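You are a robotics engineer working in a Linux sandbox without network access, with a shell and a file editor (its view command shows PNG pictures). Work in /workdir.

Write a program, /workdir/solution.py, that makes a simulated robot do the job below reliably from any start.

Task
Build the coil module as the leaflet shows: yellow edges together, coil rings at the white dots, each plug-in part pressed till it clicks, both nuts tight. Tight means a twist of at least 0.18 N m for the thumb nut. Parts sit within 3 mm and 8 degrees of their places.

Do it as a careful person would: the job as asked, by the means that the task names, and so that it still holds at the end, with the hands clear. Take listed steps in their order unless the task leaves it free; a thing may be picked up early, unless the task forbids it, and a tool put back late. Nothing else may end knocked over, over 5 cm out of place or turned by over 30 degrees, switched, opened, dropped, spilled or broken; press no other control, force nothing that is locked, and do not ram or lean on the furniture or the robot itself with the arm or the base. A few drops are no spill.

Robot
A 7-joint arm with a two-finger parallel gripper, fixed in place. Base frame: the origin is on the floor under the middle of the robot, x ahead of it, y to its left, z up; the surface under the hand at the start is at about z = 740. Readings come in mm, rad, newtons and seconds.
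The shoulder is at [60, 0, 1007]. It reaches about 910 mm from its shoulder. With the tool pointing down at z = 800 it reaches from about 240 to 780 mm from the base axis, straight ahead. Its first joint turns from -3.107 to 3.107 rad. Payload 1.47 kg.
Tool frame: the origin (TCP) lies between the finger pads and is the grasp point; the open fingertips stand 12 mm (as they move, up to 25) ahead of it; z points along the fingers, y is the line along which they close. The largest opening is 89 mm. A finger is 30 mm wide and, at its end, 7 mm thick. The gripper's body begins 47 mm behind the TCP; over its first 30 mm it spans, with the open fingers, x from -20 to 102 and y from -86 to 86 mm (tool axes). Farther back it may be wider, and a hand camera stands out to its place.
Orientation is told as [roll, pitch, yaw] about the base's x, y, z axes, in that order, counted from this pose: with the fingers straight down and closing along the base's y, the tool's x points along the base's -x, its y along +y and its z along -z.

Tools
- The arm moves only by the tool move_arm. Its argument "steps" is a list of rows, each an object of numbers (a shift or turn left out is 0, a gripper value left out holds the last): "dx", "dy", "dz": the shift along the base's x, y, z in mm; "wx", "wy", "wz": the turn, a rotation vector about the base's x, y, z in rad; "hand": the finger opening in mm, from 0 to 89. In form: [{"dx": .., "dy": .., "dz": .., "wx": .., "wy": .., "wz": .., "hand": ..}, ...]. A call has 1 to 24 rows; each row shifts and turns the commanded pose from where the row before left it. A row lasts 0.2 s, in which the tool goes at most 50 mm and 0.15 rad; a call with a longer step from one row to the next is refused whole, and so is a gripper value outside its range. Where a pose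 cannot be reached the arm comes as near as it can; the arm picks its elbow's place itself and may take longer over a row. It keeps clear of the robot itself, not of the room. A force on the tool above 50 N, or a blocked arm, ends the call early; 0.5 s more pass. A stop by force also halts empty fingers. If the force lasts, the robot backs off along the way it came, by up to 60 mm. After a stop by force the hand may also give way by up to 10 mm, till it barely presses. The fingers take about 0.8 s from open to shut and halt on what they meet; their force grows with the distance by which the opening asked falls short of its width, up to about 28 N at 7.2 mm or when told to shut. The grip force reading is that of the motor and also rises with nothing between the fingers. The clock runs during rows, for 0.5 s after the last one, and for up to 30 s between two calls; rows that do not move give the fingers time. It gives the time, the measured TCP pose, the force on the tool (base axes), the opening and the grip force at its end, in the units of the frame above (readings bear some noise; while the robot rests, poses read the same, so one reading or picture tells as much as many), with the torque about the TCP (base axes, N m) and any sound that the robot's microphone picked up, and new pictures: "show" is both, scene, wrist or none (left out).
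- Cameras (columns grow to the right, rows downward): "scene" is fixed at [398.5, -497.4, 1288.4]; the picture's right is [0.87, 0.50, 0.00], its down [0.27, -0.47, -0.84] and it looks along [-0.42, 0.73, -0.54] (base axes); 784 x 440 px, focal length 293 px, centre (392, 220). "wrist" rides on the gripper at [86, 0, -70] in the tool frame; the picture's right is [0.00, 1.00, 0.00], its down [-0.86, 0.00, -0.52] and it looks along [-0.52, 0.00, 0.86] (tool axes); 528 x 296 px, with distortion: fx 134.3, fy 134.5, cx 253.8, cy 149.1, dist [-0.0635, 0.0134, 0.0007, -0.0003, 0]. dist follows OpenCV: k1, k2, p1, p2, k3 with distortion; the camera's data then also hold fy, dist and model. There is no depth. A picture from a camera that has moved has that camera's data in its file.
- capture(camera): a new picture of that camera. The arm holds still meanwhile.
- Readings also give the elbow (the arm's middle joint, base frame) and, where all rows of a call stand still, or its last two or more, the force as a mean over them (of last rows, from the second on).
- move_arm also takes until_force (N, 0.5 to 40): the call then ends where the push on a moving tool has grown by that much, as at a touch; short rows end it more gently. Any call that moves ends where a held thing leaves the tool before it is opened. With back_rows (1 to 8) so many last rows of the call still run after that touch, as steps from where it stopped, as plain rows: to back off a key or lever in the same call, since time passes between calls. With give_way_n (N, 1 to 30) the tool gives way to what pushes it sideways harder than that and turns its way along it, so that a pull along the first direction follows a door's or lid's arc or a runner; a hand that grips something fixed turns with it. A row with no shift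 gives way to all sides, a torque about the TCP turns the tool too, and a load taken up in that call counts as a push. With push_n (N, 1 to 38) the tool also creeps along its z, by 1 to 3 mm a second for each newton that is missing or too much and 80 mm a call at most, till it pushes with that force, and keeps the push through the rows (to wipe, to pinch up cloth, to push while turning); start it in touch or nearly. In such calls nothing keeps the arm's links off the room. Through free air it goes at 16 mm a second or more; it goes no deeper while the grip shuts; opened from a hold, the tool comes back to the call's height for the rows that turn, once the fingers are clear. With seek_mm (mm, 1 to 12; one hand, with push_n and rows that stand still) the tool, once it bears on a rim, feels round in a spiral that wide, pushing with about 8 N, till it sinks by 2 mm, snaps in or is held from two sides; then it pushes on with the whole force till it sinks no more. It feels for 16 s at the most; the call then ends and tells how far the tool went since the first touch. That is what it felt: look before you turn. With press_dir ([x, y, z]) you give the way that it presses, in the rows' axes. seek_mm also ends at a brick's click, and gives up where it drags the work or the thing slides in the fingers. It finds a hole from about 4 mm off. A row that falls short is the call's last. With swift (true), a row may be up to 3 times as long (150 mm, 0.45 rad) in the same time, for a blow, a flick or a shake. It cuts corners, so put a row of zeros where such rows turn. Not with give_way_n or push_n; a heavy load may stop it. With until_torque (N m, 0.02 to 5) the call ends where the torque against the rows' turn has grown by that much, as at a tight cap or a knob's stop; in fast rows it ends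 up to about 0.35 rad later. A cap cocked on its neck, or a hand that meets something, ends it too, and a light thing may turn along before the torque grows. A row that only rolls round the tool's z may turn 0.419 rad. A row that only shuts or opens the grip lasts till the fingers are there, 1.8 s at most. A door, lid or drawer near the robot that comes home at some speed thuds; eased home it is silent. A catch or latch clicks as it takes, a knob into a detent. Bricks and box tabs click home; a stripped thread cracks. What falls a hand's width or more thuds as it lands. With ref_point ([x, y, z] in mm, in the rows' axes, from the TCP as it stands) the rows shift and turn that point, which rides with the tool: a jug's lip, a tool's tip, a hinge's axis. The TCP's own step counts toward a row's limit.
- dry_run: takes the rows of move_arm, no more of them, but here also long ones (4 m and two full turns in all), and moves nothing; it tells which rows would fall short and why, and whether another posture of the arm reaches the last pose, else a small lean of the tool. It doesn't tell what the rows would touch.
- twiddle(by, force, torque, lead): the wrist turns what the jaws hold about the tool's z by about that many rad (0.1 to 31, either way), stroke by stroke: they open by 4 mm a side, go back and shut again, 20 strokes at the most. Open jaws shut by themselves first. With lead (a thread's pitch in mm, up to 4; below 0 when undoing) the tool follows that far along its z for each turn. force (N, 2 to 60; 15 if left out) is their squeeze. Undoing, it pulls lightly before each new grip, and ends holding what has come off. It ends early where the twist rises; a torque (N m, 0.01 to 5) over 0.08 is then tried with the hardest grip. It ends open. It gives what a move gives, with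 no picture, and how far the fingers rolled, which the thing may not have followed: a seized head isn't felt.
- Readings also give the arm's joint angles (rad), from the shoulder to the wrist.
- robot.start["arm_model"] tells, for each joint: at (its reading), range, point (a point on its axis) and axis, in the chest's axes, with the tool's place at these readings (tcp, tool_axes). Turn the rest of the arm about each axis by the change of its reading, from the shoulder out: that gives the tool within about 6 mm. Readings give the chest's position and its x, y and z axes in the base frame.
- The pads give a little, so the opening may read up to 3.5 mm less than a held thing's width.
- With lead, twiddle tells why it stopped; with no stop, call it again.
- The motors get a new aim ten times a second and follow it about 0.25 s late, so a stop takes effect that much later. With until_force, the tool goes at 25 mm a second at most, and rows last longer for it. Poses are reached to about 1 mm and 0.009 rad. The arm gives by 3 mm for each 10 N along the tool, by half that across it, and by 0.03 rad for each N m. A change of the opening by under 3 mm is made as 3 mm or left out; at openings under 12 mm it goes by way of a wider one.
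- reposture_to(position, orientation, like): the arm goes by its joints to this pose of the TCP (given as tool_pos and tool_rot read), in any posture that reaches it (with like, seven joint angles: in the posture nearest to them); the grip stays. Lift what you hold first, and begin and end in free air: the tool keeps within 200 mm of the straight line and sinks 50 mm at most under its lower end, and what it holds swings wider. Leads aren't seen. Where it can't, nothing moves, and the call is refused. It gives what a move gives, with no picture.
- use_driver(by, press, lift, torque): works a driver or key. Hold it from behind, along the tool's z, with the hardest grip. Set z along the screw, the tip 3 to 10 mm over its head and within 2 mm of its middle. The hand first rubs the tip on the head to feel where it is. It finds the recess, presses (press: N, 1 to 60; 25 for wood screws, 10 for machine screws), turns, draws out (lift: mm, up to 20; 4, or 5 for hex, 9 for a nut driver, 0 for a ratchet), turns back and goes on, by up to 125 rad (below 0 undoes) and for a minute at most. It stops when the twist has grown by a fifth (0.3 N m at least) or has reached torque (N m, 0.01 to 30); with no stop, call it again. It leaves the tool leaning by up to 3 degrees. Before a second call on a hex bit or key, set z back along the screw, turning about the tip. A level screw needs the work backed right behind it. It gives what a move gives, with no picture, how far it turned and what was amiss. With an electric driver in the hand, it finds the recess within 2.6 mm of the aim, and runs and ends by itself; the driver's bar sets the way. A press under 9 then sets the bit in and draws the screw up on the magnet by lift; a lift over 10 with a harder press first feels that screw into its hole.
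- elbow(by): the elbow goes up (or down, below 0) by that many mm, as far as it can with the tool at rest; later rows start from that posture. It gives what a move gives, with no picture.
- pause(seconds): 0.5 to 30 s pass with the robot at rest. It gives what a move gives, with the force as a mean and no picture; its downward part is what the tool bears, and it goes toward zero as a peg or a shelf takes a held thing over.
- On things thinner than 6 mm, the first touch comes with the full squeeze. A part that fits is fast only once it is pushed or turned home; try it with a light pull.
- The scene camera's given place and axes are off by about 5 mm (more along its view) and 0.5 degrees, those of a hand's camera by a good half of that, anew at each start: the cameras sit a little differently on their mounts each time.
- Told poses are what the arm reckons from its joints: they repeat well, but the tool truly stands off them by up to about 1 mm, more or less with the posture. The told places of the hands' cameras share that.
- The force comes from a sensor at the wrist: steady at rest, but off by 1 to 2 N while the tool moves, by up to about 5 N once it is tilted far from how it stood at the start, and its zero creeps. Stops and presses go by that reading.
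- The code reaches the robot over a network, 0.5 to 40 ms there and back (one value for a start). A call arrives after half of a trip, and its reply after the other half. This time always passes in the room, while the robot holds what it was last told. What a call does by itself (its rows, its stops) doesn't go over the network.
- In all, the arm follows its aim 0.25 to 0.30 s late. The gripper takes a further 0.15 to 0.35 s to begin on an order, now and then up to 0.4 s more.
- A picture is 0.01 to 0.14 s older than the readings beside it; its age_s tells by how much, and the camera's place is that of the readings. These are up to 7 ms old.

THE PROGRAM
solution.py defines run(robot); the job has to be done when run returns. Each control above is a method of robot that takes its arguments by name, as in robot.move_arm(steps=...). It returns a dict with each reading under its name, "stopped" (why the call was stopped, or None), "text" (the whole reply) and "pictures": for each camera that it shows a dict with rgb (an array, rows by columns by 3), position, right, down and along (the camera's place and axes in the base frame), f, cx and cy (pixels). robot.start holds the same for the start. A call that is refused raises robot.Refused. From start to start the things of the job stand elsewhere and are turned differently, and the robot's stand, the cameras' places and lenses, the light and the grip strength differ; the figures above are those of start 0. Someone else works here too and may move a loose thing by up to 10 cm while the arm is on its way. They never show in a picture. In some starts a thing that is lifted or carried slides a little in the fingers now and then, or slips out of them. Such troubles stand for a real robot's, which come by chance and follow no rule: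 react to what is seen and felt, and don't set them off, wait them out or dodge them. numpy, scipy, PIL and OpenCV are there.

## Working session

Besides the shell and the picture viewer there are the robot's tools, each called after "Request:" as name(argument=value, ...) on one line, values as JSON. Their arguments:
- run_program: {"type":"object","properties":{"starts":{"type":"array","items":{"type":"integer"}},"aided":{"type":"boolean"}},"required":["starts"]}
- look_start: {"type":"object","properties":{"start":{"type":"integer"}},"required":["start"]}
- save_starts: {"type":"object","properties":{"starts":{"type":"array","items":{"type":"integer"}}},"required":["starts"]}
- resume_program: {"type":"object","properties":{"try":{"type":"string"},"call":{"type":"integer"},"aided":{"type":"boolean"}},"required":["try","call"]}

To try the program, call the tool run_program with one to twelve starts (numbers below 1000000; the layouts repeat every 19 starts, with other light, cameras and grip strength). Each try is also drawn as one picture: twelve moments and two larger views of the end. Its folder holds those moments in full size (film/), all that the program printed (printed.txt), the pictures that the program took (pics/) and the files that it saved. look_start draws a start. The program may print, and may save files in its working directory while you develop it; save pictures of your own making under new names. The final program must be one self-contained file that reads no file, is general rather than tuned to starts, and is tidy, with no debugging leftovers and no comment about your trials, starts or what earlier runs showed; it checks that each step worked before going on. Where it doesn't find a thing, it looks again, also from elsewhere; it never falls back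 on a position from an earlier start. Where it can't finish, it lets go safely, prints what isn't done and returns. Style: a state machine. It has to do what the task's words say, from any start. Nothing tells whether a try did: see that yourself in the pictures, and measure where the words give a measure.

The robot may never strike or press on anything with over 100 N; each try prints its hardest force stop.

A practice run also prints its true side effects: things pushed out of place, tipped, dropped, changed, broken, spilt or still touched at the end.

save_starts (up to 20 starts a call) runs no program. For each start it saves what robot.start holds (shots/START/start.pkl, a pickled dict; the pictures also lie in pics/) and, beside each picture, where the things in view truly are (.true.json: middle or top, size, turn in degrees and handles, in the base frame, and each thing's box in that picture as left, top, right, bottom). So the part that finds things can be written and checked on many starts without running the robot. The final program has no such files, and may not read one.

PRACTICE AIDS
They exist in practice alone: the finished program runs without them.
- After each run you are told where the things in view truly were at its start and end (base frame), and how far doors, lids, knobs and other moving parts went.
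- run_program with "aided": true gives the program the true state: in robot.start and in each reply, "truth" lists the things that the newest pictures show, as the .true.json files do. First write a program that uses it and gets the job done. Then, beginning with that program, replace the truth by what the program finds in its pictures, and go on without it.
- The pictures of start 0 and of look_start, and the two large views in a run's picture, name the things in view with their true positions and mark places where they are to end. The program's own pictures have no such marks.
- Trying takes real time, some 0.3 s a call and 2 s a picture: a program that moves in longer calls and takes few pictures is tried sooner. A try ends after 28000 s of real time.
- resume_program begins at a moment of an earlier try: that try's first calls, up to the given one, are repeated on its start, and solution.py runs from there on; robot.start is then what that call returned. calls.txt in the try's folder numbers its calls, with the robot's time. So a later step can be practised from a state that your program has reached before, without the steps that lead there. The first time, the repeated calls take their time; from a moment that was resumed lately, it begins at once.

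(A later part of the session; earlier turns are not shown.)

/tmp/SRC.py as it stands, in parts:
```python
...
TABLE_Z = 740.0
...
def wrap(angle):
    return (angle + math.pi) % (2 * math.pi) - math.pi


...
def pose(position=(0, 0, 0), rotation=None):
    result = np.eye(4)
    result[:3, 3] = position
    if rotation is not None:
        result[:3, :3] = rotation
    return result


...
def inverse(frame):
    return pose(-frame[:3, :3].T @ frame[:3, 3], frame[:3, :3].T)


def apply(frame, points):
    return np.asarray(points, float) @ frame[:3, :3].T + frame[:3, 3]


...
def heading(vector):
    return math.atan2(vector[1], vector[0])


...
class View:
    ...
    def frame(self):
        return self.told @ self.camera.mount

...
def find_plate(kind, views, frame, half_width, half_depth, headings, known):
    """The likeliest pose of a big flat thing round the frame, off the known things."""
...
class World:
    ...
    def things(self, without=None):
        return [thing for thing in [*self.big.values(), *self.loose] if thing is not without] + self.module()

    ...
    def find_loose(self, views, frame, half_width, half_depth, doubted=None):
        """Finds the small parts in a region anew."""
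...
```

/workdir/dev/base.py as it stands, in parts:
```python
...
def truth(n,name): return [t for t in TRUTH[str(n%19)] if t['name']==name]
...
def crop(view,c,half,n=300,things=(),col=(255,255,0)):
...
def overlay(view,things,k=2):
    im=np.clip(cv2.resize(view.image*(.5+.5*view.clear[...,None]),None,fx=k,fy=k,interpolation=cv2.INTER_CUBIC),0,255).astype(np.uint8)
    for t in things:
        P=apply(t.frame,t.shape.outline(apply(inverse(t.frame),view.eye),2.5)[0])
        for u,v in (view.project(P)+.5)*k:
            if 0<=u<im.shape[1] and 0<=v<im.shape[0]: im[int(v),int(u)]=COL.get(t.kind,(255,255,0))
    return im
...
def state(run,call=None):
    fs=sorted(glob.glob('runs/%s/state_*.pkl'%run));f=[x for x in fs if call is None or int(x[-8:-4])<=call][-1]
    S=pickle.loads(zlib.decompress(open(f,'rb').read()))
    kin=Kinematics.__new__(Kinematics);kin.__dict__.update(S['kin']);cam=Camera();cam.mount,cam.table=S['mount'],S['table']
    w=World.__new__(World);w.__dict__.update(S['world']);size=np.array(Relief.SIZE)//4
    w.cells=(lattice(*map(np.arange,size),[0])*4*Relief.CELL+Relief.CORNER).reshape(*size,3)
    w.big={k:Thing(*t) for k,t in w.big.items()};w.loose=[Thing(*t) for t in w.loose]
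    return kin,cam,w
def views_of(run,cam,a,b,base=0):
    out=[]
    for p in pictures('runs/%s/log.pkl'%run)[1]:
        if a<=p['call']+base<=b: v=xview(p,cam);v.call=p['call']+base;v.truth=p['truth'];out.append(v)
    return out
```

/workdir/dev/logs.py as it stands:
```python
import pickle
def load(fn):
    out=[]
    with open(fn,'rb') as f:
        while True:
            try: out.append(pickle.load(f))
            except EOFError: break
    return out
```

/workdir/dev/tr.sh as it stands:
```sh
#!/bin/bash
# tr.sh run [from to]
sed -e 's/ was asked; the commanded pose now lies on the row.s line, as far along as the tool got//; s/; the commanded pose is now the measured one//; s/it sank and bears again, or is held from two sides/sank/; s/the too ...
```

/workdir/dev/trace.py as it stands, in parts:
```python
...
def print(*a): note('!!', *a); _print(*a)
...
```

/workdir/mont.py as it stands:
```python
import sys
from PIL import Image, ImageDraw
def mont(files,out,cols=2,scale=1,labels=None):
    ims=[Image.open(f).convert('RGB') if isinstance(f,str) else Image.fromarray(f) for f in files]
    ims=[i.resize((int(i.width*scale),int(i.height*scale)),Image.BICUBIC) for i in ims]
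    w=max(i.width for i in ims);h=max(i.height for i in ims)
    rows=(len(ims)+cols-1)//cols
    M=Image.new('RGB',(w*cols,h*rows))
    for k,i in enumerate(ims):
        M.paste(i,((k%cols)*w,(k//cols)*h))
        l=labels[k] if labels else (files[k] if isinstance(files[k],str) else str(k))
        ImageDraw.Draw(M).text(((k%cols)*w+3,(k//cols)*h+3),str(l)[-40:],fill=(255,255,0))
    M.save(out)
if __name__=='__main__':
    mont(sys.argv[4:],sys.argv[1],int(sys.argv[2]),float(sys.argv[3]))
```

```bash
cd /workdir; for s in 9 10; do echo == $s; W=130 dev/tr.sh 021_start$s | grep -v "module by\|seating\|\] inspect\|\] recover\| 1[49].0 F" | sed -e 's/F\[[^]]*\]//' | sed -n '10,$p'; done
```

```text
== 9
      81 {'uf': 5}  gap 19.9 left 5.6 off [ 0.6 -0.1]   
      82 {'uf': 5}  gap 19.9 left 0.5 off [0.5 0.4]  #3: touch 
      83 32.0  gap 31.7 left 0.5 off [-0.3  0.1]   
    coil 0.49 at [ 65.  638.  784.7] tilt 1 TO [-1.   1.  -1.7]
    FIT coil w2 o14/14 lean 1>0 c0.3 hold [-9.5  0.  39.9]
      103 {'uf': 6}  gap 13.7   
      104 0.0  gap 2.4   
      in_hand [0.  0.  0.4] [-0.  0. -0.] TO(tool) [ 0.  -0.3  1.5] tilt 0/0
[114 t=209 r=357] plug
      115 {'uf': 3}  gap 2.4 left 8.7 off [0.3 0.3]  #6: touch 
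      116 {'push_n': 24, 'seek_mm': 4}  gap 2.4 left 1.3 off [-0.2  0.8] snap #3: sank went [-0.4, 0.4, -6.9]
    coil 0.47 at [ 98.8 671.5 785. ] tilt 0 TO [-0.8  0.5 -2. ]
    FIT coil w2 o14/14 lean 0>0 c0.3 hold [-9.5  0.  39.9]
      135 {'uf': 6}  gap 13.9   
      136 0.0  gap 2.4   
      in_hand [ 0.  -0.   2.5] [0.  0.3 0. ] TO(tool) [-1.1  0.4 -1. ] tilt 0/0
[143 t=268 r=415] plug
      144 {'uf': 3}  gap 2.4 left 7.2 off [0.5 0.4]  #6: touch 
      145 {'push_n': 24, 'seek_mm': 4}  gap 2.4 left -0.4 off [0.3 1.4] snap #3: sank went [-0.1, 0.5, -7.4]
    coil 0.46 at [142.4 627.2 784.5] tilt 2 TO [-0.4  0.8 -1.5]
    FIT coil w2 o14/14 lean 2>0 c0.3 hold [-9.5  0.  39.9]
!! pick: the coil is not as it was seen
    coil 0.48 at [143.5 628.3 784.7] tilt 1 TO [-1.5 -0.3 -1.7]
    FIT coil w2 o14/14 lean 1>0 c0.3 hold [-9.5  0.  39.9]
      182 {'uf': 6}  gap 13.9   
      183 0.0  gap 2.4   
      in_hand [ 0.  -0.   0.5] [ 0.   0.2 -0. ] TO(tool) [ 0.2 -0.3  0.7] tilt 0/0
[192 t=364 r=503] plug
      193 {'uf': 3}  gap 2.4 left 9.1 off [0.3 0.5]  #6: touch 
      194 {'push_n': 24, 'seek_mm': 4}  gap 2.4 left 1.4 off [-0. -0.] snap #3: sank went [0.0, -0.3, -6.8]
    coil 0.51 at [104.8 561.6 753.3] tilt 84 TO [0.2 0.4 0.7]
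    stop coil w7 o19/19 lean 16>83 c4.1 hold [19.  24.5 55.7]
      208 {'uf': 6}  gap 18.7   
      209 0.0  gap 6.7   
      in_hand [ 0.8 -0.  -0.8] [ 0.  -1.7 -0. ] TO(tool) [-1.   0.1 -0.4] tilt 1/2
[219 t=419 r=558] set_down
      220 {'uf': 3}  gap 6.5 left 9.4 off [-0.1  0.6]  #5: touch 
    FIT coil w2 o14/14 lean 0>0 c0.3 hold [-5.5  0.  39.9]
      234 {'uf': 6}  gap 13.9   
      235 0.0  gap 2.4   
      in_hand [-0.   0.   0.8] [ 0.  -0.1 -0. ] TO(tool) [-0.1 -0.9 -1.3] tilt 0/0
[245 t=457 r=591] plug
      246 {'uf': 3}  gap 2.4 left 7.2 off [-0.2  0.4]  #7: touch 
      247 {'push_n': 24, 'seek_mm': 4}  gap 2.4 left -0.6 off [0.2 0.6] snap #3: sank went [0.4, 0.4, -6.6]
    coil 0.57 at [-14.7 732.  746.9] tilt 98 TO [-0.3  1.   1.1]
!! there is no way to take the coil as it lies
    coil 0.53 at [140.5 484.9 746.9] tilt 98 TO [-0.5  1.1  0.1]
    stop coil w7 o19/19 lean 22>83 c5.3 hold [19.  26.  55.9]
      271 {'uf': 6}  gap 18.7   
      272 0.0  gap 6.7   
      in_hand [0.6 0.  0. ] [ 0.  -0.1 -0. ] TO(tool) [-2.3  0.8 -0.1] tilt 2/0
[284 t=552 r=689] set_down
      285 {'uf': 3}  gap 6.5 left 6.4 off [0.2 0.4]  #6: touch 
    FIT coil w2 o14/14 lean 0>0 c0.3 hold [-5.5  0.  39.9]
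      298 {'uf': 6}  gap 13.9   
      299 0.0  gap 2.4   
      in_hand [-0.  -0.   1.1] [-0.   0.3 -0. ] TO(tool) [ 0.8 -0.3 -0.6] tilt 0/0
[307 t=588 r=722] plug
      308 {'uf': 3}  gap 2.4 left 6.8 off [-0.   0.8]  #7: touch 
      309 {'push_n': 24, 'seek_mm': 4}  gap 2.4 left -0.6 off [0.3 0.9] snap #3: sank went [0.0, 0.5, -6.8]
    coil 0.55 at [ 73.8 779.2 747.2] tilt 93 TO [ 0.2  0.8 -0.2]
    stop coil w7 o19/19 lean 28>30 c2.9 hold [19.  24.4 45.3]
      322 {'uf': 6}  gap 18.7   
      323 0.0  gap 6.7   
      in_hand [-0.4 -0.  -0.7] [-0. -1. -0.] TO(tool) [ 0.9  1.  -0.1] tilt 91/91
[332 t=639 r=775] set_down
      333 {'uf': 3}  gap 6.5 left -0.9 off [-0.2 -0.1]  #9: touch 
    coil 0.61 at [299.3 590.1 747.3] tilt 84 TO [-0.3  0.9 -0.3]
    stop coil w7 o19/19 lean 9>75 c2.9 hold [19.  20.  55.8]
      353 {'uf': 6}  gap 18.7   
      354 0.0  gap 6.5   
      in_hand [-2.4  0.   0.5] [ 0.  -0.4 -0. ] TO(tool) [ 1.9  0.2 -1.5] tilt 1/0
[362 t=694 r=824] set_down
      363 {'uf': 3}  gap 6.5 left -2.0 off [-0.5  0.4]  #11: touch 
    FIT coil w2 o14/14 lean 0>0 c0.3 hold [-5.5  0.  39.9]
      375 {'uf': 6}  gap 13.9   
      376 0.0  gap 2.4   
      in_hand [-0.1 -0.  -1.6] [-0.  -0.3 -0. ] TO(tool) [-0.4 -0.6  1.1] tilt 1/0
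[385 t=731 r=861] plug
      386 {'uf': 3}  gap 2.4 left 8.8 off [ 0.3 -0.1]  #5: touch 
      387 {'push_n': 24, 'seek_mm': 4}  gap 2.4 left 1.4 off [0.6 0. ] snap #3: sank went [0.5, 0.3, -6.5]
    coil 0.47 at [214.5 515.  746.7] tilt 98 TO [-0.5  0.   0.3]
    stop coil w46 o54/58 lean 18>0 c5.5 hold [ 0.  24.7 -4.3]
      401 {'uf': 6}  gap 54.0   
      402 0.0  gap 0.0  #1: the held thing left the tool 
!! pick: the coil is not between the pads as it should be
      403 54.0  gap 54.0   
    coil 0.48 at [219.4 528.2 750.2] tilt 101 TO [-0.4 -0.2 -0.2]
    stop coil w46 o54/58 lean 7>8 c4.5 hold [ 0.  24.2  0.5]
      415 {'uf': 6}  gap 54.0   
      416 0.0  gap 0.0   
!! pick: the coil is not between the pads as it should be
      417 54.0  gap 53.5   
    coil 0.48 at [219.6 528.1 750.3] tilt 97 TO [-0.6 -0.1 -0.3]
    stop coil w7 o19/19 lean 23>30 c3.3 hold [19.  22.7 39.4]
      429 {'uf': 6}  gap 18.5   
      430 0.0  gap 6.7   
      in_hand [-0.1 -0.   0.4] [ 0.   1.5 -0. ] TO(tool) [ 0.5 -0.2 -0. ] tilt 90/91
[434 t=833 r=985] set_down
      435 {'uf': 3}  gap 6.5 left -0.8 off [0.2 0.3]  #11: touch 
    coil 0.57 at [276.9 543.6 747.2] tilt 84 TO [-0.9  0.4 -0.2]
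    stop coil w7 o19/19 lean 2>83 c3.7 hold [19.  23.  55.5]
      450 {'uf': 6}  gap 18.7   
      451 0.0  gap 6.5   
      in_hand [-3.3  0.   0.4] [-0.  -0.3  0. ] TO(tool) [ 1.5  0.1 -1.5] tilt 1/1
[459 t=874 r=1032] set_down
      460 {'uf': 3}  gap 6.5 left -2.0 off [0.4 0.3]  #11: touch 
    FIT coil w2 o14/14 lean 0>0 c0.3 hold [-13.5   0.   39.9]
      472 {'uf': 6}  gap 13.9   
      473 0.0  gap 2.4   
      475   gap 0.0  #5: the held thing left the tool 
!! carry: the way was blocked: stopped in row 5: the held thing left the tool
!! the coil is not where it was
    coil 0.00 at [224.9 491.  783.5] tilt 0 TO [ 10.1 -23.    4.5]
    coil 0.43 at [159.1 467.3 762.2] tilt 91 TO [-0.1  0.7  0.8]
    stop coil w2 o14/14 lean 16>75 c4.0 hold [-35.5   0.   35. ]
      496 {'uf': 6}  gap 13.9   
      497 0.0  gap 2.4   
      in_hand [-0.9  0.   0.3] [-0.  -0.6  0. ] TO(tool) [ 0.4  0.1 -0.5] tilt 1/0
[503 t=955 r=1118] set_down
      504 {'uf': 3}  gap 2.4 left -0.1 off [ 0.4 -0. ]  #10: touch 
    FIT coil w2 o14/14 lean 0>0 c0.3 hold [-9.5  0.  39.9]
      513 {'uf': 6}  gap 13.9   
      514 0.0  gap 2.4   
      in_hand [-0. -0.  1.] [-0.   0.4  0. ] TO(tool) [ 1.4  0.2 -1.7] tilt 0/0
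[523 t=989 r=1151] plug
      524 {'uf': 3}  gap 2.4 left 6.9 off [ 0.7 -0. ]  #6: touch 
      525 {'push_n': 24, 'seek_mm': 4}  gap 2.4 left -0.7 off [ 0.4 -0.1] snap #3: sank went [-0.1, -0.1, -6.6]
    coil 0.56 at [-14.8 731.7 746.9] tilt 98 TO [-0.2  1.3  1.1]
!! there is no way to take the coil as it lies
    coil 0.58 at [-14.7 731.7 746.9] tilt 98 TO [-0.3  1.3  1.1]
!! there is no way to take the coil as it lies
!! the coil is not where it was
    coil 0.36 at [  8.7 541.  764.8] tilt 130 TO [-23.7 192.  -16.8]
!! the coil is not where it was
    coil 0.28 at [  9.9 672.2 766.1] tilt 74 TO [-24.9  60.8 -18.1]
    coil 0.55 at [-14.6 731.9 746.9] tilt 98 TO [-0.4  1.1  1.1]
!! there is no way to take the coil as it lies
[564 t=1107 r=1289] survey
    leaf 42 chas 65 rack 64 tray 61 hold 60 cove 50 cove 46 nut 73 nut 72 rela 71 rela 69 capa 65 term 65 fuse 63 slee 63 slee 55 
[608 t=1178 r=1371] find_module
    coil 0.57 at [-14.7 731.7 746.9] tilt 98 TO [-0.3  1.3  1.1]
!! there is no way to take the coil as it lies
    coil 0.56 at [-14.7 731.8 746.9] tilt 98 TO [-0.3  1.2  1.1]
!! there is no way to take the coil as it lies
!! the coil is not where it was
    coil 0.37 at [  4.1 545.7 774.6] tilt 73 TO [-19.1 187.3 -26.6]
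    coil 0.55 at [-14.7 731.8 746.9] tilt 98 TO [-0.3  1.2  1.1]
!! there is no way to take the coil as it lies
HALT
END ['board', 'coil', 'coil', 'coil', 'coil', 'coil', 'coil', 'coil']
== 10
      75 {'uf': 5}  gap 36.0 left 81.0 off [-0.3  0.1]  #7: touch 
      76 {'uf': 5}  gap 36.0 left 81.1 off [-0.2  0.2]  #2: touch 
      77 {'push_n': 10}  gap 36.0 left 81.0 off [0.2 0.4]   
      78 {'uf': 5}  gap 36.0 left 80.6 off [0.1 0.2]  #3: touch 
      79 {'push_n': 10}  gap 36.0 left 75.0 off [0.6 0. ]   
      80 {'uf': 5}  gap 36.0 left -0.1 off [-0.1 -0.2]  #21: touch 
      81 50.0  gap 49.6 left 0.1 off [-0.1  0. ]   
    coil 0.48 at [-24.  637.7 784.9] tilt 1 TO [-0.   0.3 -1.9]
    FIT coil w2 o14/14 lean 1>0 c0.3 hold [-9.5  0.  39.9]
      97 {'uf': 6}  gap 13.7   
      98 0.0  gap 2.4   
      in_hand [ 0.  -0.   0.5] [ 0. -0.  0.] TO(tool) [-1.  -0.3  0.4] tilt 0/0
[104 t=206 r=359] plug
      105 {'uf': 3}  gap 2.4 left 8.3 off [-0.4  0. ]  #6: touch 
      106 {'push_n': 24, 'seek_mm': 4}  gap 2.4 left 1.0 off [-0.6  0.3] snap #3: sank went [-0.3, 0.8, -6.8]
    coil 0.49 at [ 10.6 672.4 784.7] tilt 1 TO [ 0.4 -0.4 -1.7]
    FIT coil w2 o14/14 lean 1>0 c0.3 hold [-9.5  0.  39.9]
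      121 {'uf': 6}  gap 13.9   
      122 0.0  gap 2.4   
      in_hand [-0.  -0.  -0.8] [-0.  -0.1  0. ] TO(tool) [-0.4 -0.1  1.3] tilt 1/0
[131 t=263 r=416] plug
      132 {'uf': 3}  gap 2.4 left 9.7 off [0.6 0.9]  #6: touch 
      133 {'push_n': 24, 'seek_mm': 4}  gap 2.4 left 1.8 off [-0.3  0.3] snap #3: sank went [-0.4, -0.2, -7.1]
    coil 0.47 at [ 55.  629.1 784.3] tilt 1 TO [ 0.  -0.1 -1.3]
    FIT coil w2 o14/14 lean 1>0 c0.3 hold [-9.5  0.  39.9]
      147 {'uf': 6}  gap 13.9   
      148 0.0  gap 2.4   
      in_hand [ 0.  0. -0.] [-0.  0. -0.] TO(tool) [0.2 0.  0.9] tilt 0/0
[157 t=318 r=472] plug
      158 {'uf': 3}  gap 2.4 left 8.7 off [-0.1  0.6]  #6: touch 
      159 {'push_n': 24, 'seek_mm': 4}  gap 2.4 left 1.0 off [0.2 0.3] snap #3: sank went [0.3, -0.3, -7.1]
    coil 0.49 at [141.6 540.2 784.4] tilt 1 TO [ 0.4 -0.2 -1.4]
    FIT coil w2 o14/14 lean 1>0 c0.3 hold [-9.5  0.  39.9]
      174 {'uf': 6}  gap 13.9   
      175 0.0  gap 2.4   
      in_hand [ 0.  -0.   0.2] [ 0.  -0.1  0. ] TO(tool) [-0.1  0.7  0.9] tilt 0/0
[184 t=373 r=531] plug
      185 {'uf': 3}  gap 2.4 left 8.6 off [ 0.1 -0.3]  #6: touch 
      186 {'push_n': 24, 'seek_mm': 4}  gap 2.4 left 1.4 off [0.4 0.3] snap #3: sank went [0.5, 0.5, -6.7]
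    coil 0.38 at [ 69.3 557.4 782.1] tilt 18 TO [9.7 9.6 0.9]
    FIT coil w2 o14/14 lean 18>0 c0.9 hold [-3.5  0.  39.9]
      203 {'uf': 6}  gap 13.9  #9: touch 
!! pick: the fingers met something over the coil
!! the coil is not where it was
    coil 0.38 at [ 69.3 557.4 782.1] tilt 18 TO [9.7 9.6 0.9]
!! the coil is not where it was
    coil 0.40 at [ 93.3 485.6 754.7] tilt 133 TO [  8.7 -38.6  -4.7]
!! the coil is not where it was
    coil 0.45 at [ 78.1 567.4 783.8] tilt 1 TO [ 0.9 -0.4 -0.8]
!! the coil is not where it was
    coil 0.44 at [ 95.2 487.3 758.7] tilt 134 TO [  6.8 -40.3  -8.7]
    coil 0.55 at [-36.9 551.9 747.3] tilt 84 TO [-0.1  0.1 -0.3]
    stop coil w7 o19/19 lean 32>52 c3.3 hold [19.  22.1 61.9]
      247 {'uf': 6}  gap 18.8   
      248 0.0  gap 6.5   
      in_hand [-3.8 -0.   2.4] [ 0.  -0.6 -0. ] TO(tool) [ 3.1  0.3 -3. ] tilt 1/1
[256 t=534 r=680] set_down
      257 {'uf': 3}  gap 6.8 left -4.0 off [ 0.2 -0.3]  #12: touch 
    FIT coil w2 o14/14 lean 0>0 c0.6 hold [-3.5  0.  39.9]
      270 {'uf': 6}  gap 13.9   
      271 0.0  gap 2.4   
      in_hand [ 0.  -0.  -1.1] [ 0.  -0.2 -0. ] TO(tool) [-0.  -0.1  1.5] tilt 1/0
[284 t=575 r=721] plug
      285 {'uf': 3}  gap 2.4 left 8.8 off [-0.   0.3]  #6: touch 
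      286 {'push_n': 24, 'seek_mm': 4}  gap 2.4 left 0.9 off [-0.   0.3] snap #3: sank went [-1.0, -0.1, -7.3]
!! the coil is not where it was
    coil 0.42 at [ 79.3 567.4 782.3] tilt 0 TO [-0.3 -0.4  0.7]
!! the coil is not where it was
    coil 0.44 at [ 94.4 485.5 754.3] tilt 129 TO [  7.6 -38.5  -4.3]
    coil 0.39 at [ 68.6 557.3 782.7] tilt 17 TO [10.4  9.7  0.3]
    FIT coil w2 o14/14 lean 17>0 c0.9 hold [-3.5  0.  39.9]
      322 {'uf': 6}  gap 13.7  #9: touch 
!! pick: the fingers met something over the coil
!! the coil is not where it was
    coil 0.39 at [ 68.6 557.3 782.7] tilt 17 TO [10.4  9.7  0.3]
!! the coil is not where it was
    coil 0.41 at [ 94.  486.1 755.8] tilt 132 TO [  8.  -39.1  -5.8]
!! the coil is not where it was
    coil 0.44 at [ 78.4 566.9 783.7] tilt 0 TO [ 0.6  0.1 -0.7]
!! the coil is not where it was
    coil 0.43 at [ 94.9 487.4 759.5] tilt 133 TO [  7.1 -40.4  -9.5]
    coil 0.37 at [ 68.6 557.1 784.7] tilt 17 TO [10.4  9.9 -1.7]
    FIT coil w2 o14/14 lean 17>0 c0.9 hold [-3.5  0.  39.9]
      367 {'uf': 6}  gap 13.9  #10: touch 
!! pick: the fingers met something over the coil
    coil 0.36 at [ 69.7 555.9 783.9] tilt 18 TO [ 9.3 10.1 -0.9]
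    FIT coil w2 o14/14 lean 18>0 c0.9 hold [-3.5  0.  39.9]
      383 {'uf': 6}  gap 13.7  #9: touch 
!! pick: the fingers met something over the coil
HALT
END ['board', 'coil', 'coil', 'coil', 'coil', 'coil']
```

```bash
cd /workdir; export OMP_NUM_THREADS=1; cat dev/record.py | head -50; cat > dev/x.py <<'E'
from base import *
ims=[]
for run,c,a,b,p in (('021_start6',340,340,358,(-70,608,753)),('021_start8',175,175,186,(212,617,753)),('021_start10',190,187,203,(79,566,783))):
    kin,cam,w=state(run,c)
    V=views_of(run,cam,a,b)
    w.find_loose(V[:3],pose((*p[:2],TABLE_Z),w.bench[:3,:3]),135,135)
    T=[t for t in w.things() if np.linalg.norm(t.centre-p)<200]
    for v in V[:4]: ims.append(crop(v,p,75,380,T))
mont(ims,'v/a.png',4)
E
python dev/x.py
```

```text
# ======== development only
import pickle as _pickle, time as _time, traceback as _tb
class Recorder:
    def __init__(s, robot, fn='log.pkl'):
        s._r = robot; s.start = robot.start; s.Refused = robot.Refused; s._f = open(fn, 'wb'); s.n = 0; s.truth = None
        _pickle.dump(('start', {}, dict(robot.start)), s._f)
    def __getattr__(s, name):
        f = getattr(s._r, name)
        def call(**k):
            s.n += 1
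            try:
                r = f(**k)
            except s.Refused as e:
                _pickle.dump((name, k, ('refused', str(e))), s._f); s._f.flush(); raise
            _pickle.dump((name, k, dict(r)), s._f); s._f.flush(); s.truth = r.get('truth') or s.truth
            return r
        return call
```

View /workdir/v/a.png

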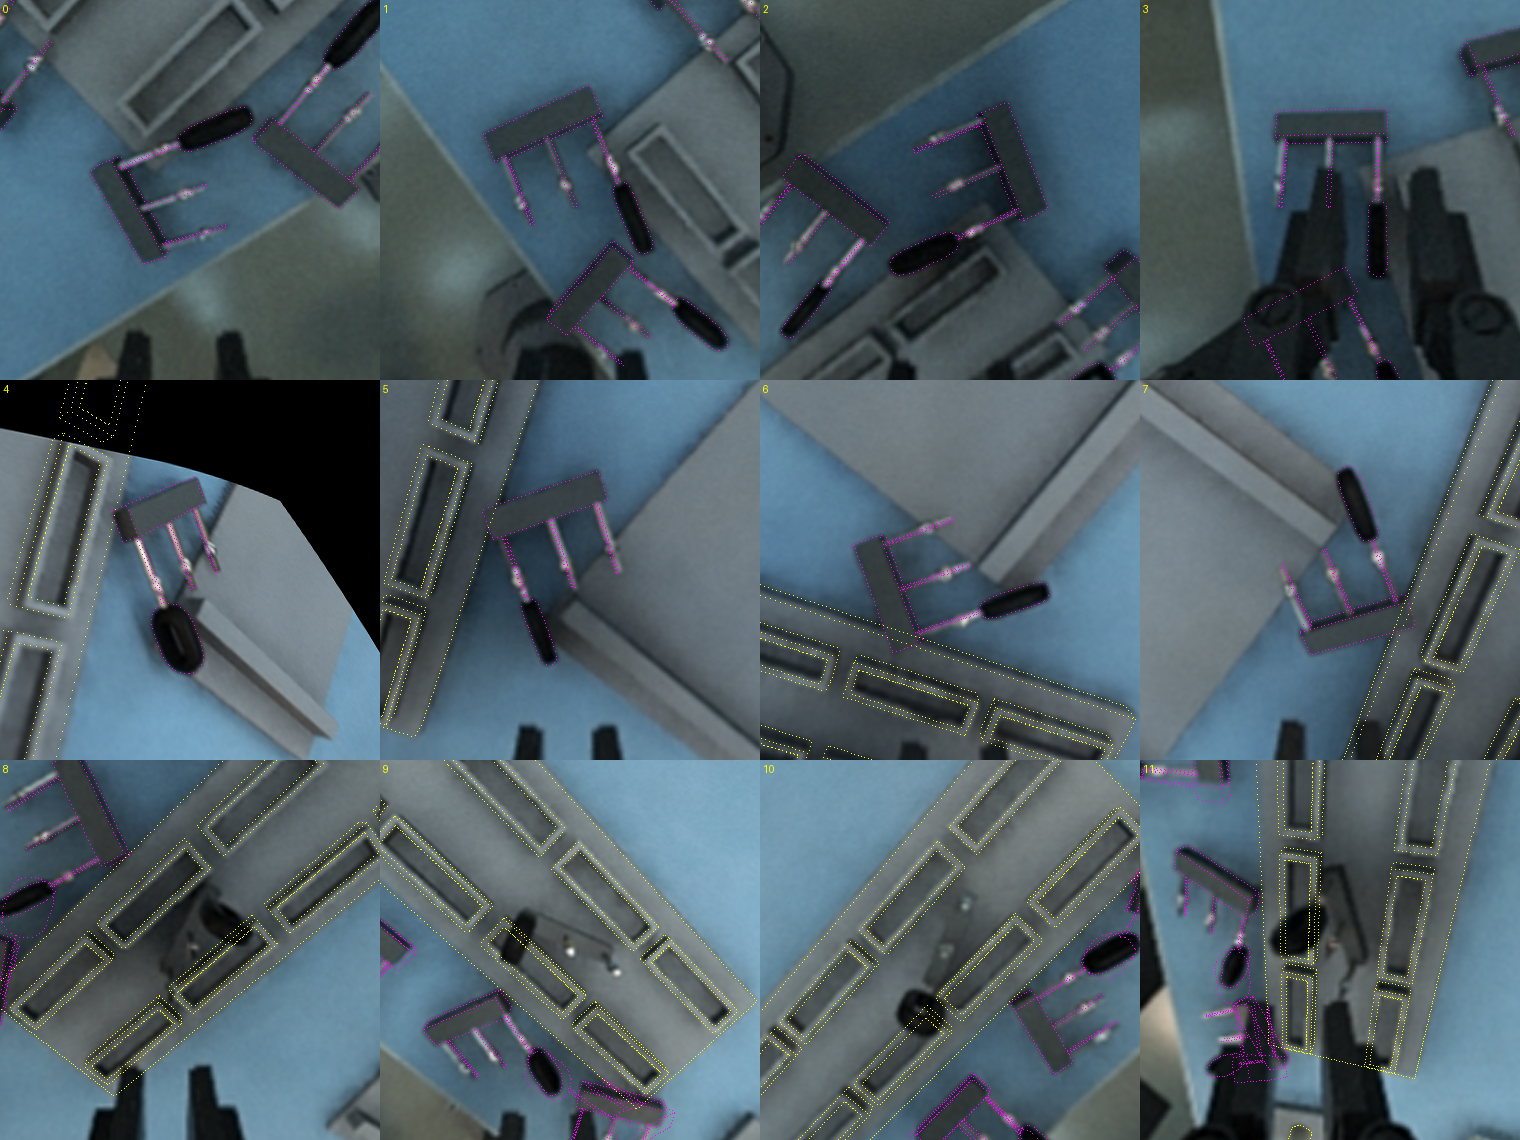

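```bash
cd /workdir; cat src/d_view.py; cat dev/mosaic.py | head -40
```

```text
# ---------------------------------------------------------------- pictures

TABLE_COLOUR = np.array([0.72, 1.0, 1.16], np.float32)
# hue, its tolerance (degrees) and the least saturation of each bright paint
HUES = {"blue": (200, 30, 0.14), "green": (105, 35, 0.05), "yellow": (30, 22, 0.08),
        "orange": (-9, 20, 0.14), "red": (-42, 22, 0.12)}


def sample(image, pixels, method=cv2.INTER_LINEAR):
    """The image's values at any array of pixel positions; zero outside."""
    flat = pixels.reshape(-1, 2).astype(np.float32)
    padded = np.zeros((len(flat) // 4096 + 1, 4096 if len(flat) >= 4096 else len(flat) + 1, 2), np.float32)
    padded.reshape(-1, 2)[:len(flat)] = flat
    values = cv2.remap(image, padded, None, method)
    return values.reshape((-1,) + image.shape[2:])[:len(flat)].reshape(pixels.shape[:-1] + image.shape[2:])


class Camera:
    """What is learnt about a camera: how it truly sits on its mount, how it shows the table."""

    def __init__(self):
        self.mount = np.eye(4)
        self.table = TABLE_COLOUR * 130

    def meter(self, image):
        red, green, blue = np.moveaxis(image, 2, 0)
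        table = (blue > 1.38 * red) & (blue < 2.0 * red) & (green > 1.2 * red) & (blue > 1.07 * green) & (green > 50)
        if table.sum() > 1500:
            self.table = np.median(image[table & (blue >= np.percentile(blue[table], 35))], 0)
        return self.table


class View:
    """A picture, freed of distortion, with its camera's pose."""

    def __init__(self, picture, camera):
        raw = np.asarray(picture["rgb"], np.float32)
        lens = np.array([[picture["f"], 0, picture["cx"]], [0, picture.get("fy", picture["f"]), picture["cy"]], Z])
        self.lens = lens + np.outer((20, 12, 0), Z)
        bend = np.array(picture.get("dist", np.zeros(5)), float)
        size = raw.shape[1] + 40, raw.shape[0] + 24
        self.source = cv2.initUndistortRectifyMap(lens, bend, None, self.lens, size, cv2.CV_32FC2)[0]
        self.image = np.maximum(cv2.remap(raw, self.source, None, cv2.INTER_CUBIC), 0)
        self.clear = ((self.source > 1) & (self.source < np.array(raw.shape[1::-1]) - 2)).all(2).astype(np.float32)
        self.clear[[0, -1]] = self.clear[:, [0, -1]] = 0
        self.within = self.clear.copy()
        axes = np.array([picture["right"], picture["down"], picture["along"]]).T
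        self.told = pose(picture["position"], Rotation.from_matrix(axes).as_matrix())
        self.camera, self.table = camera, camera.meter(raw)
        self._layers = {}

    @property
    def frame(self):
        return self.told @ self.camera.mount

    @property
    def eye(self):
        return self.frame[:3, 3]

    @property
    def matrix(self):
        return self.lens @ inverse(self.frame)[:3]

    def project(self, points):
        matrix = self.matrix.astype(points.dtype)
        scaled = points @ matrix[:, :3].T + matrix[:, 3]
        return np.clip(scaled[..., :2] / np.maximum(scaled[..., 2:], 1e-3), -3000, 3000)

    def cover(self, pieces):
        """Marks what convex pieces (base frame) hide as not to be used."""
        clear = self.clear.astype(np.uint8)
        for corners in pieces:
            hull = cv2.convexHull(np.round(self.project(corners)).astype(np.int32))
            cv2.fillConvexPoly(clear, hull, 0)
            cv2.polylines(clear, [hull], True, 0, 2)
        self.clear = clear.astype(np.float32)

    def paints(self):
        """For each paint, how much each pixel looks like it."""
        colour = cv2.GaussianBlur(self.image, (0, 0), 0.5) * (TABLE_COLOUR / self.table) + 0.04
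        red, green, blue = np.moveaxis(colour / colour.sum(2, keepdims=True), 2, 0)
        warm, leafy = red - blue + 0.03, 2 * green - red - blue - 0.03
        light, strength = np.log(colour.max(2)), np.hypot(warm, leafy)
        hue = np.degrees(np.arctan2(leafy, warm))
        dull = ramp(strength, 0.11, 0.06)
        paints = {name: ramp(np.abs((hue - middle + 180) % 360 - 180), width, width / 2)
                  * ramp(strength, least, least + 0.1) * ramp(light, -1.8, -1.2)
                  for name, (middle, width, least) in HUES.items()}
        paints["table"] = ramp(np.hypot(warm + 0.13, 1.4 * (leafy - 0.01)), 0.075, 0.04) * ramp(light, -0.9, -0.5)
        paints["grey"] = dull * ramp(light, -1.1, -0.6)
        paints["dark"] = ramp(strength, 0.2, 0.1) * ramp(light, -0.25, -0.7)
        paints["black"] = ramp(strength, 0.3, 0.15) * ramp(light, -0.8, -1.5)
        paints["white"] = ramp(strength, 0.2, 0.12) * ramp(warm, -0.025, 0.015) * ramp(light, -0.7, -0.3)
        return np.array([paints[name] for name in PAINTS], np.float32)

    def grain(self):
        """The edges' strength times the cosine and sine of twice their direction."""
        across, down = (cv2.Scharr(self.image, -1, *order) / 16 for order in ((1, 0), (0, 1)))
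        grain = np.array([(down ** 2 - across ** 2).sum(2), -2 * (across * down).sum(2)])
        power = (across ** 2 + down ** 2).sum(2)
        return grain / (0.6 * power + 0.8 * cv2.GaussianBlur(power, (0, 0), 1.3) + 20 ** 2)

    def layers(self, blur):
        """The paints and the grain, blurred, in one flat array."""
        if blur not in self._layers:
            layers = [cv2.GaussianBlur(layer, (0, 0), blur) for layer in (*self.paints, *self.grain)]
            self._layers[blur] = np.array(layers, np.float16).ravel()
        return self._layers[blur]

    def agreement(self, shape, frames, blur):
        """How well the shape at each frame explains the picture, and the share of it that is in view."""
        rotations, count = frames[:, :3, :3], shape.probe_count
        sight = unit(self.eye - rotations @ shape.middle - frames[:, :3, 3])
        probes, paints = shape.sketches(np.einsum("nji,nj->ni", rotations, sight))
        matrices = (self.matrix @ frames).astype(np.float32)
        scaled = matrices[:, :, :3] @ probes.transpose(0, 2, 1) + matrices[:, :, 3:]
        column, row = (scaled[:, axis] / np.maximum(scaled[:, 2], 1) for axis in (0, 1))
        height, width = self.clear.shape
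        index = (np.clip(row[:, :4 * count] + 0.5, 0, height - 1).astype(np.int32) * width
                 + np.clip(column[:, :4 * count] + 0.5, 0, width - 1).astype(np.int32))
        layers, clear = self.layers(blur), self.clear.ravel()[index]
        painted = layers[index[:, :2 * count] + paints * self.clear.size]
        across, down = (along[:, 4 * count:] - along[:, 2 * count:4 * count] for along in (column, row))
        cosine, sine = (layers[index[:, 2 * count:] + (len(PAINTS) + k) * self.clear.size] for k in (0, 1))
        lined = (cosine * (across ** 2 - down ** 2) + sine * 2 * across * down) / (across ** 2 + down ** 2 + 1e-6)
        values = (np.c_[painted, lined] * clear).reshape(len(frames), 4, count).sum(2)
        shares = values / (clear.reshape(len(frames), 4, count).sum(2) + 0.1 * count)
        return shares @ (0.5, -0.45, 0.3 + 0.15 * blur, 0.3 + 0.15 * blur), clear.mean(1)


class Edges:
    """A thing's outline matched to the nearest edges of one picture."""

    def __init__(self, thing, view, reach, others=()):
        shape, eye = thing.shape, view.eye
        pixel_mm = np.linalg.norm(eye - thing.centre) / view.lens[0, 0]
        points, along, _ = shape.outline(apply(inverse(thing.frame), eye), pixel_mm * max(1.5, shape.radius / 40))
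        points, along = apply(thing.frame, points), along @ thing.frame[:3, :3].T
        seen = sample(view.clear, view.project(points)) > 0.99
        for other in others:
            seen[seen] = ~other.hides(points[seen], eye)
        self.points = points[seen]
        pixels = view.project(self.points)
        slopes = np.stack([view.project(self.points + 0.1 * axis) - pixels for axis in (X, Y, Z)], -1) * 10
        tangents = unit(np.einsum("nij,nj->ni", slopes, along[seen]))
        normals = tangents[:, ::-1] * (1, -1)
        self.slopes = np.einsum("ni,nij->nj", normals, slopes)
        steps = np.arange(-math.ceil(2 * reach + 3), math.ceil(2 * reach + 3) + 1) / 2
        line = pixels[:, None] + steps[:, None] * normals[:, None]
        profile = sum(sample(view.image, line + side * tangents[:, None], cv2.INTER_CUBIC)
                      for side in (-0.8, 0, 0.8)) / 3
        rise = np.linalg.norm(profile[:, 2:] - profile[:, :-2], axis=2)
        before, here, after = rise[:, :-2], rise[:, 1:-1], rise[:, 2:]
        merit = ((here >= before) & (here > after)) * here / (here + 25) * np.exp(-(steps[2:-2] / reach) ** 2)
        pick = np.arange(len(merit)), merit.argmax(1)
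        curve = np.minimum(before[pick] - 2 * here[pick] + after[pick], -1e-6)
        self.misses = steps[2:-2][pick[1]] + np.clip(0.25 * (before[pick] - after[pick]) / curve, -0.5, 0.5)
        contrast = (merit[pick] > 0) * here[pick] ** 2 / (here[pick] ** 2 + 12 ** 2)
        self.weights = contrast / (1 + (self.misses / (0.3 * reach)) ** 2)

    def rows(self, origin):
        """How the misses shrink as the thing is nudged about the origin."""
        return np.c_[self.slopes, np.cross(self.points - origin, self.slopes)]
import sys,glob,numpy as np,cv2
sys.path.insert(0,'dev');sys.path.insert(0,'.')
from logs import load
from cam import *
from PIL import Image
def survey(n):
    fn=[f for f in glob.glob('runs/0*_start%d/log.pkl'%n) if f.split('/')[1][:3] in('008','009','010')][0]
    L=load(fn);pics=[];truth={}
    last=L[0][2]
    for name,k,r in L[1:]:
        if name=='capture':
            p=dict(r['pictures']['wrist']);p['reading']=last;p['truth']=r.get('truth');pics.append(p)
        elif isinstance(r,dict): last=r
    return L[0][2],pics
if False:
    st,pics=survey(0)
    print(len(pics),pics[0].keys())
    print(pics[0]['truth'][:3])
    for p in pics: print(np.round(p['position']),np.round(p['along'],2))

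def mosaic(n,res=1.0,z=748):
    st,pics=survey(n)
    a=np.array(pics[5]['position'])-pics[0]['position'];a[2]=0;ex=a/np.linalg.norm(a);ey=np.cross([0,0,1],ex)
    o=np.mean([p['position'] for p in pics],0);o[2]=z
    o=o-ey*50
    xs=np.arange(-620,620,res);ys=-np.arange(-300,260,res)
    P=o+xs[None,:,None]*ex+ys[:,None,None]*ey
    best=np.full(P.shape[:2],1e9);out=np.zeros(P.shape,np.uint8)
    for p in pics:
        uv=project(p,P).astype(np.float32)
        d=np.linalg.norm(P-p['position'],axis=-1)
        ok=(uv[...,0]>0)&(uv[...,0]<527)&(uv[...,1]>0)&(uv[...,1]<295)&((P-p['position'])@p['along']>50)
        ok&=~((uv[...,1]>140)&(np.abs(uv[...,0]-254)<130))
        m=ok&(d<best)
        im=cv2.remap(p['rgb'],uv[...,0],uv[...,1],cv2.INTER_CUBIC)
        out[m]=im[m];best[m]=d[m]
    return out

def pictures(fn):
    L=load(fn);pics=[];last=L[0][2]
```

```bash
cd /workdir; export OMP_NUM_THREADS=1; cat > dev/x.py <<'E'
from base import *
kin,cam,w=state('021_start6',50)
V=views_of('021_start6',cam,0,44)
print(V[0].truth[:2]);print([t for t in V[0].truth if 'coil' in t['name']][:2])
for k,t in w.big.items(): print(k,round(t.score,2),apply(inverse(w.bench),t.frame[:3,3]),round(np.degrees(wrap(heading(t.frame[:3,0])-heading(w.bench[:3,0])))))
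mont([overlay(V[i],w.things(),1.4) for i in (1,3,5,15)],'v/a.png',2)
E
python dev/x.py
```

```text
[{'name': 'module chassis', 'centre': [396.0, 467.0, 796.0], 'size': [290.0, 174.0, 113.0], 'yaw': -46.0, 'tilt': 0, 'foot_top_z': [740.0, 853.0]}, {'name': 'circuit board', 'centre': [195.0, 794.0, 776.0], 'size': [270.0, 150.0, 34.0], 'yaw': -174.0, 'tilt': 0, 'foot_top_z': [759.0, 793.0]}]
[{'name': 'plug-in coil', 'centre': [-70.0, 608.0, 754.0], 'size': [46.0, 17.0, 67.0], 'yaw': 35.0, 'tilt': 75, 'foot_top_z': [736.0, 772.0]}, {'name': 'plug-in coil', 'centre': [-28.0, 550.0, 747.0], 'size': [46.0, 17.0, 67.0], 'yaw': 63.0, 'tilt': 84, 'foot_top_z': [736.0, 759.0]}]
leaflet 0.45 [ 15.48 434.99   0.  ] -5
chassis 0.6 [-21.24 268.25   0.19] -1
rack 0.39 [252.31 115.87  -0.  ] 0
holder 0.39 [-14.85 120.67  -0.  ] -2
board 0.56 [-394.09  357.47   20.03] -129
cover 0.46 [302.96 297.69  20.47] 1
cover rest 0.45 [304.42 296.49   0.  ] 1
```

View /workdir/v/a.png

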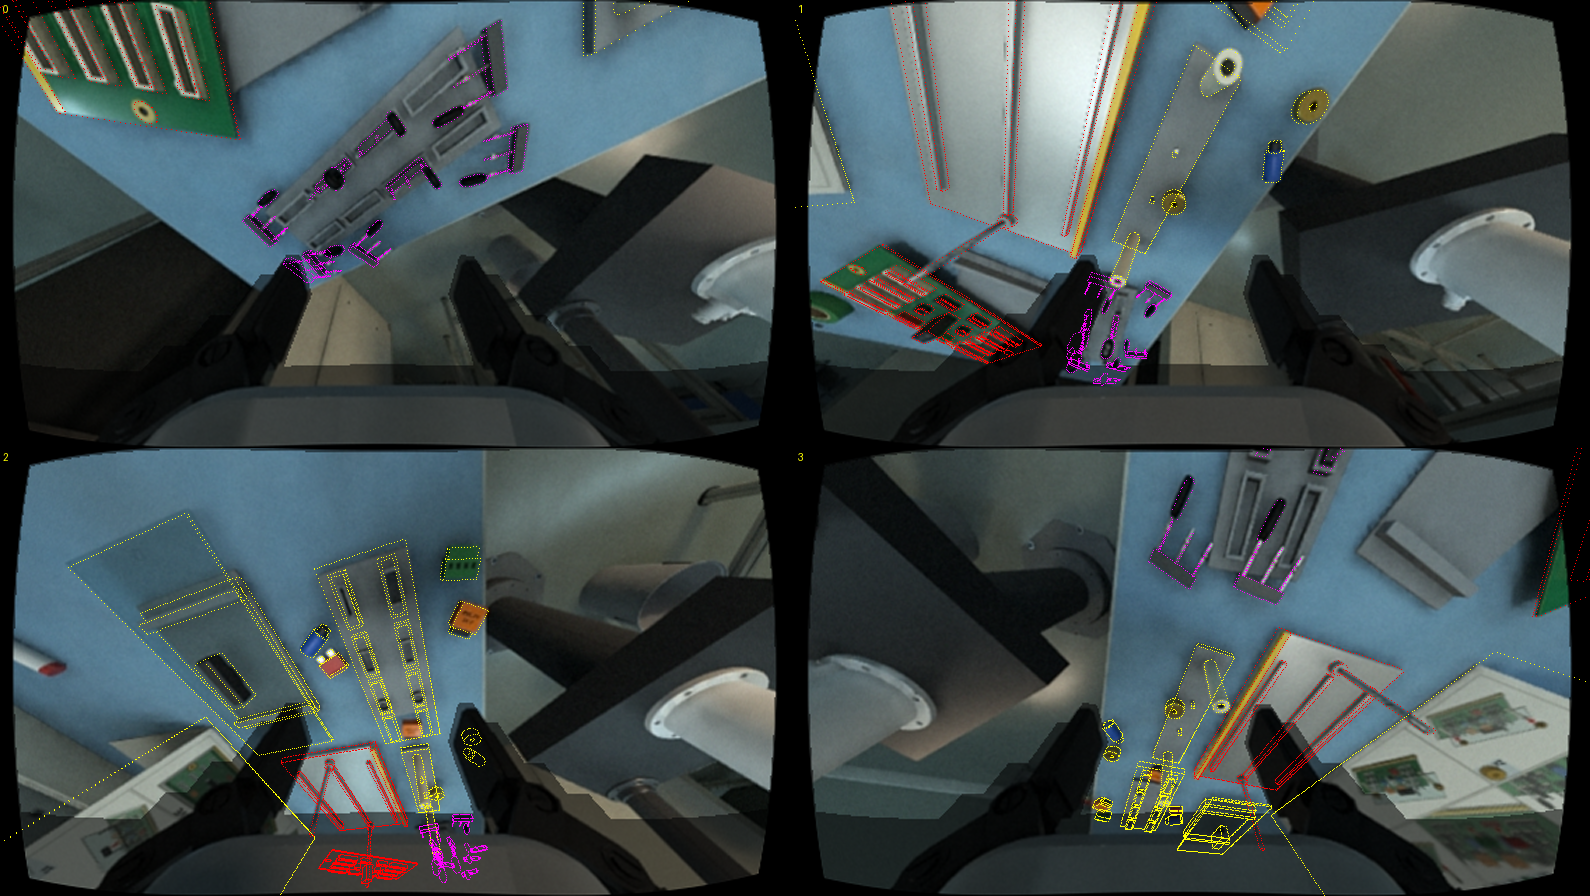

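```bash
cd /workdir; export OMP_NUM_THREADS=1; cat > dev/x.py <<'E'
from base import *
kin,cam,w=state('021_start6',50)
V=views_of('021_start6',cam,0,44)
print({t['name'] for v in V for t in v.truth})
B=w.bench
for kind,p in (('rack',(-280,110)),('tray',(252,115)),('holder',(-15,120)),('board rest',(-300,300))):
    t=find_plate(kind,V,B@pose((*p,0)),60,60,np.arange(-54,55,6),[])
    print(kind,t and (round(t.score,2),apply(inverse(B),t.frame[:3,3]),round(np.degrees(wrap(heading(t.frame[:3,0])-heading(B[:3,0]))))))
ims=[]
for i in (1,5):
    v=V[i];P=v.paints
    ims+=[np.clip(v.image,0,255).astype(np.uint8),(np.stack([P[1],P[2],P[0]],-1)*255).astype(np.uint8)]
    print(v.table)
mont(ims,'v/a.png',2)
E
python dev/x.py
```

```text
{'module chassis', 'circuit board', 'relay', 'spacer sleeve', 'plug-in coil', 'capacitor', 'guard cover'}
rack (np.float64(0.51), array([-335.53,  112.2 ,    0.  ]), 8)
tray (np.float64(0.59), array([275.04, 115.89,   0.  ]), 0)
holder (np.float64(0.52), array([-13.81, 119.93,   0.  ]), -2)
board rest (np.float64(0.33), array([-320.96,  292.2 ,    0.  ]), -10)
[ 95.  134.5 155. ]
[ 84. 119. 139.]
```

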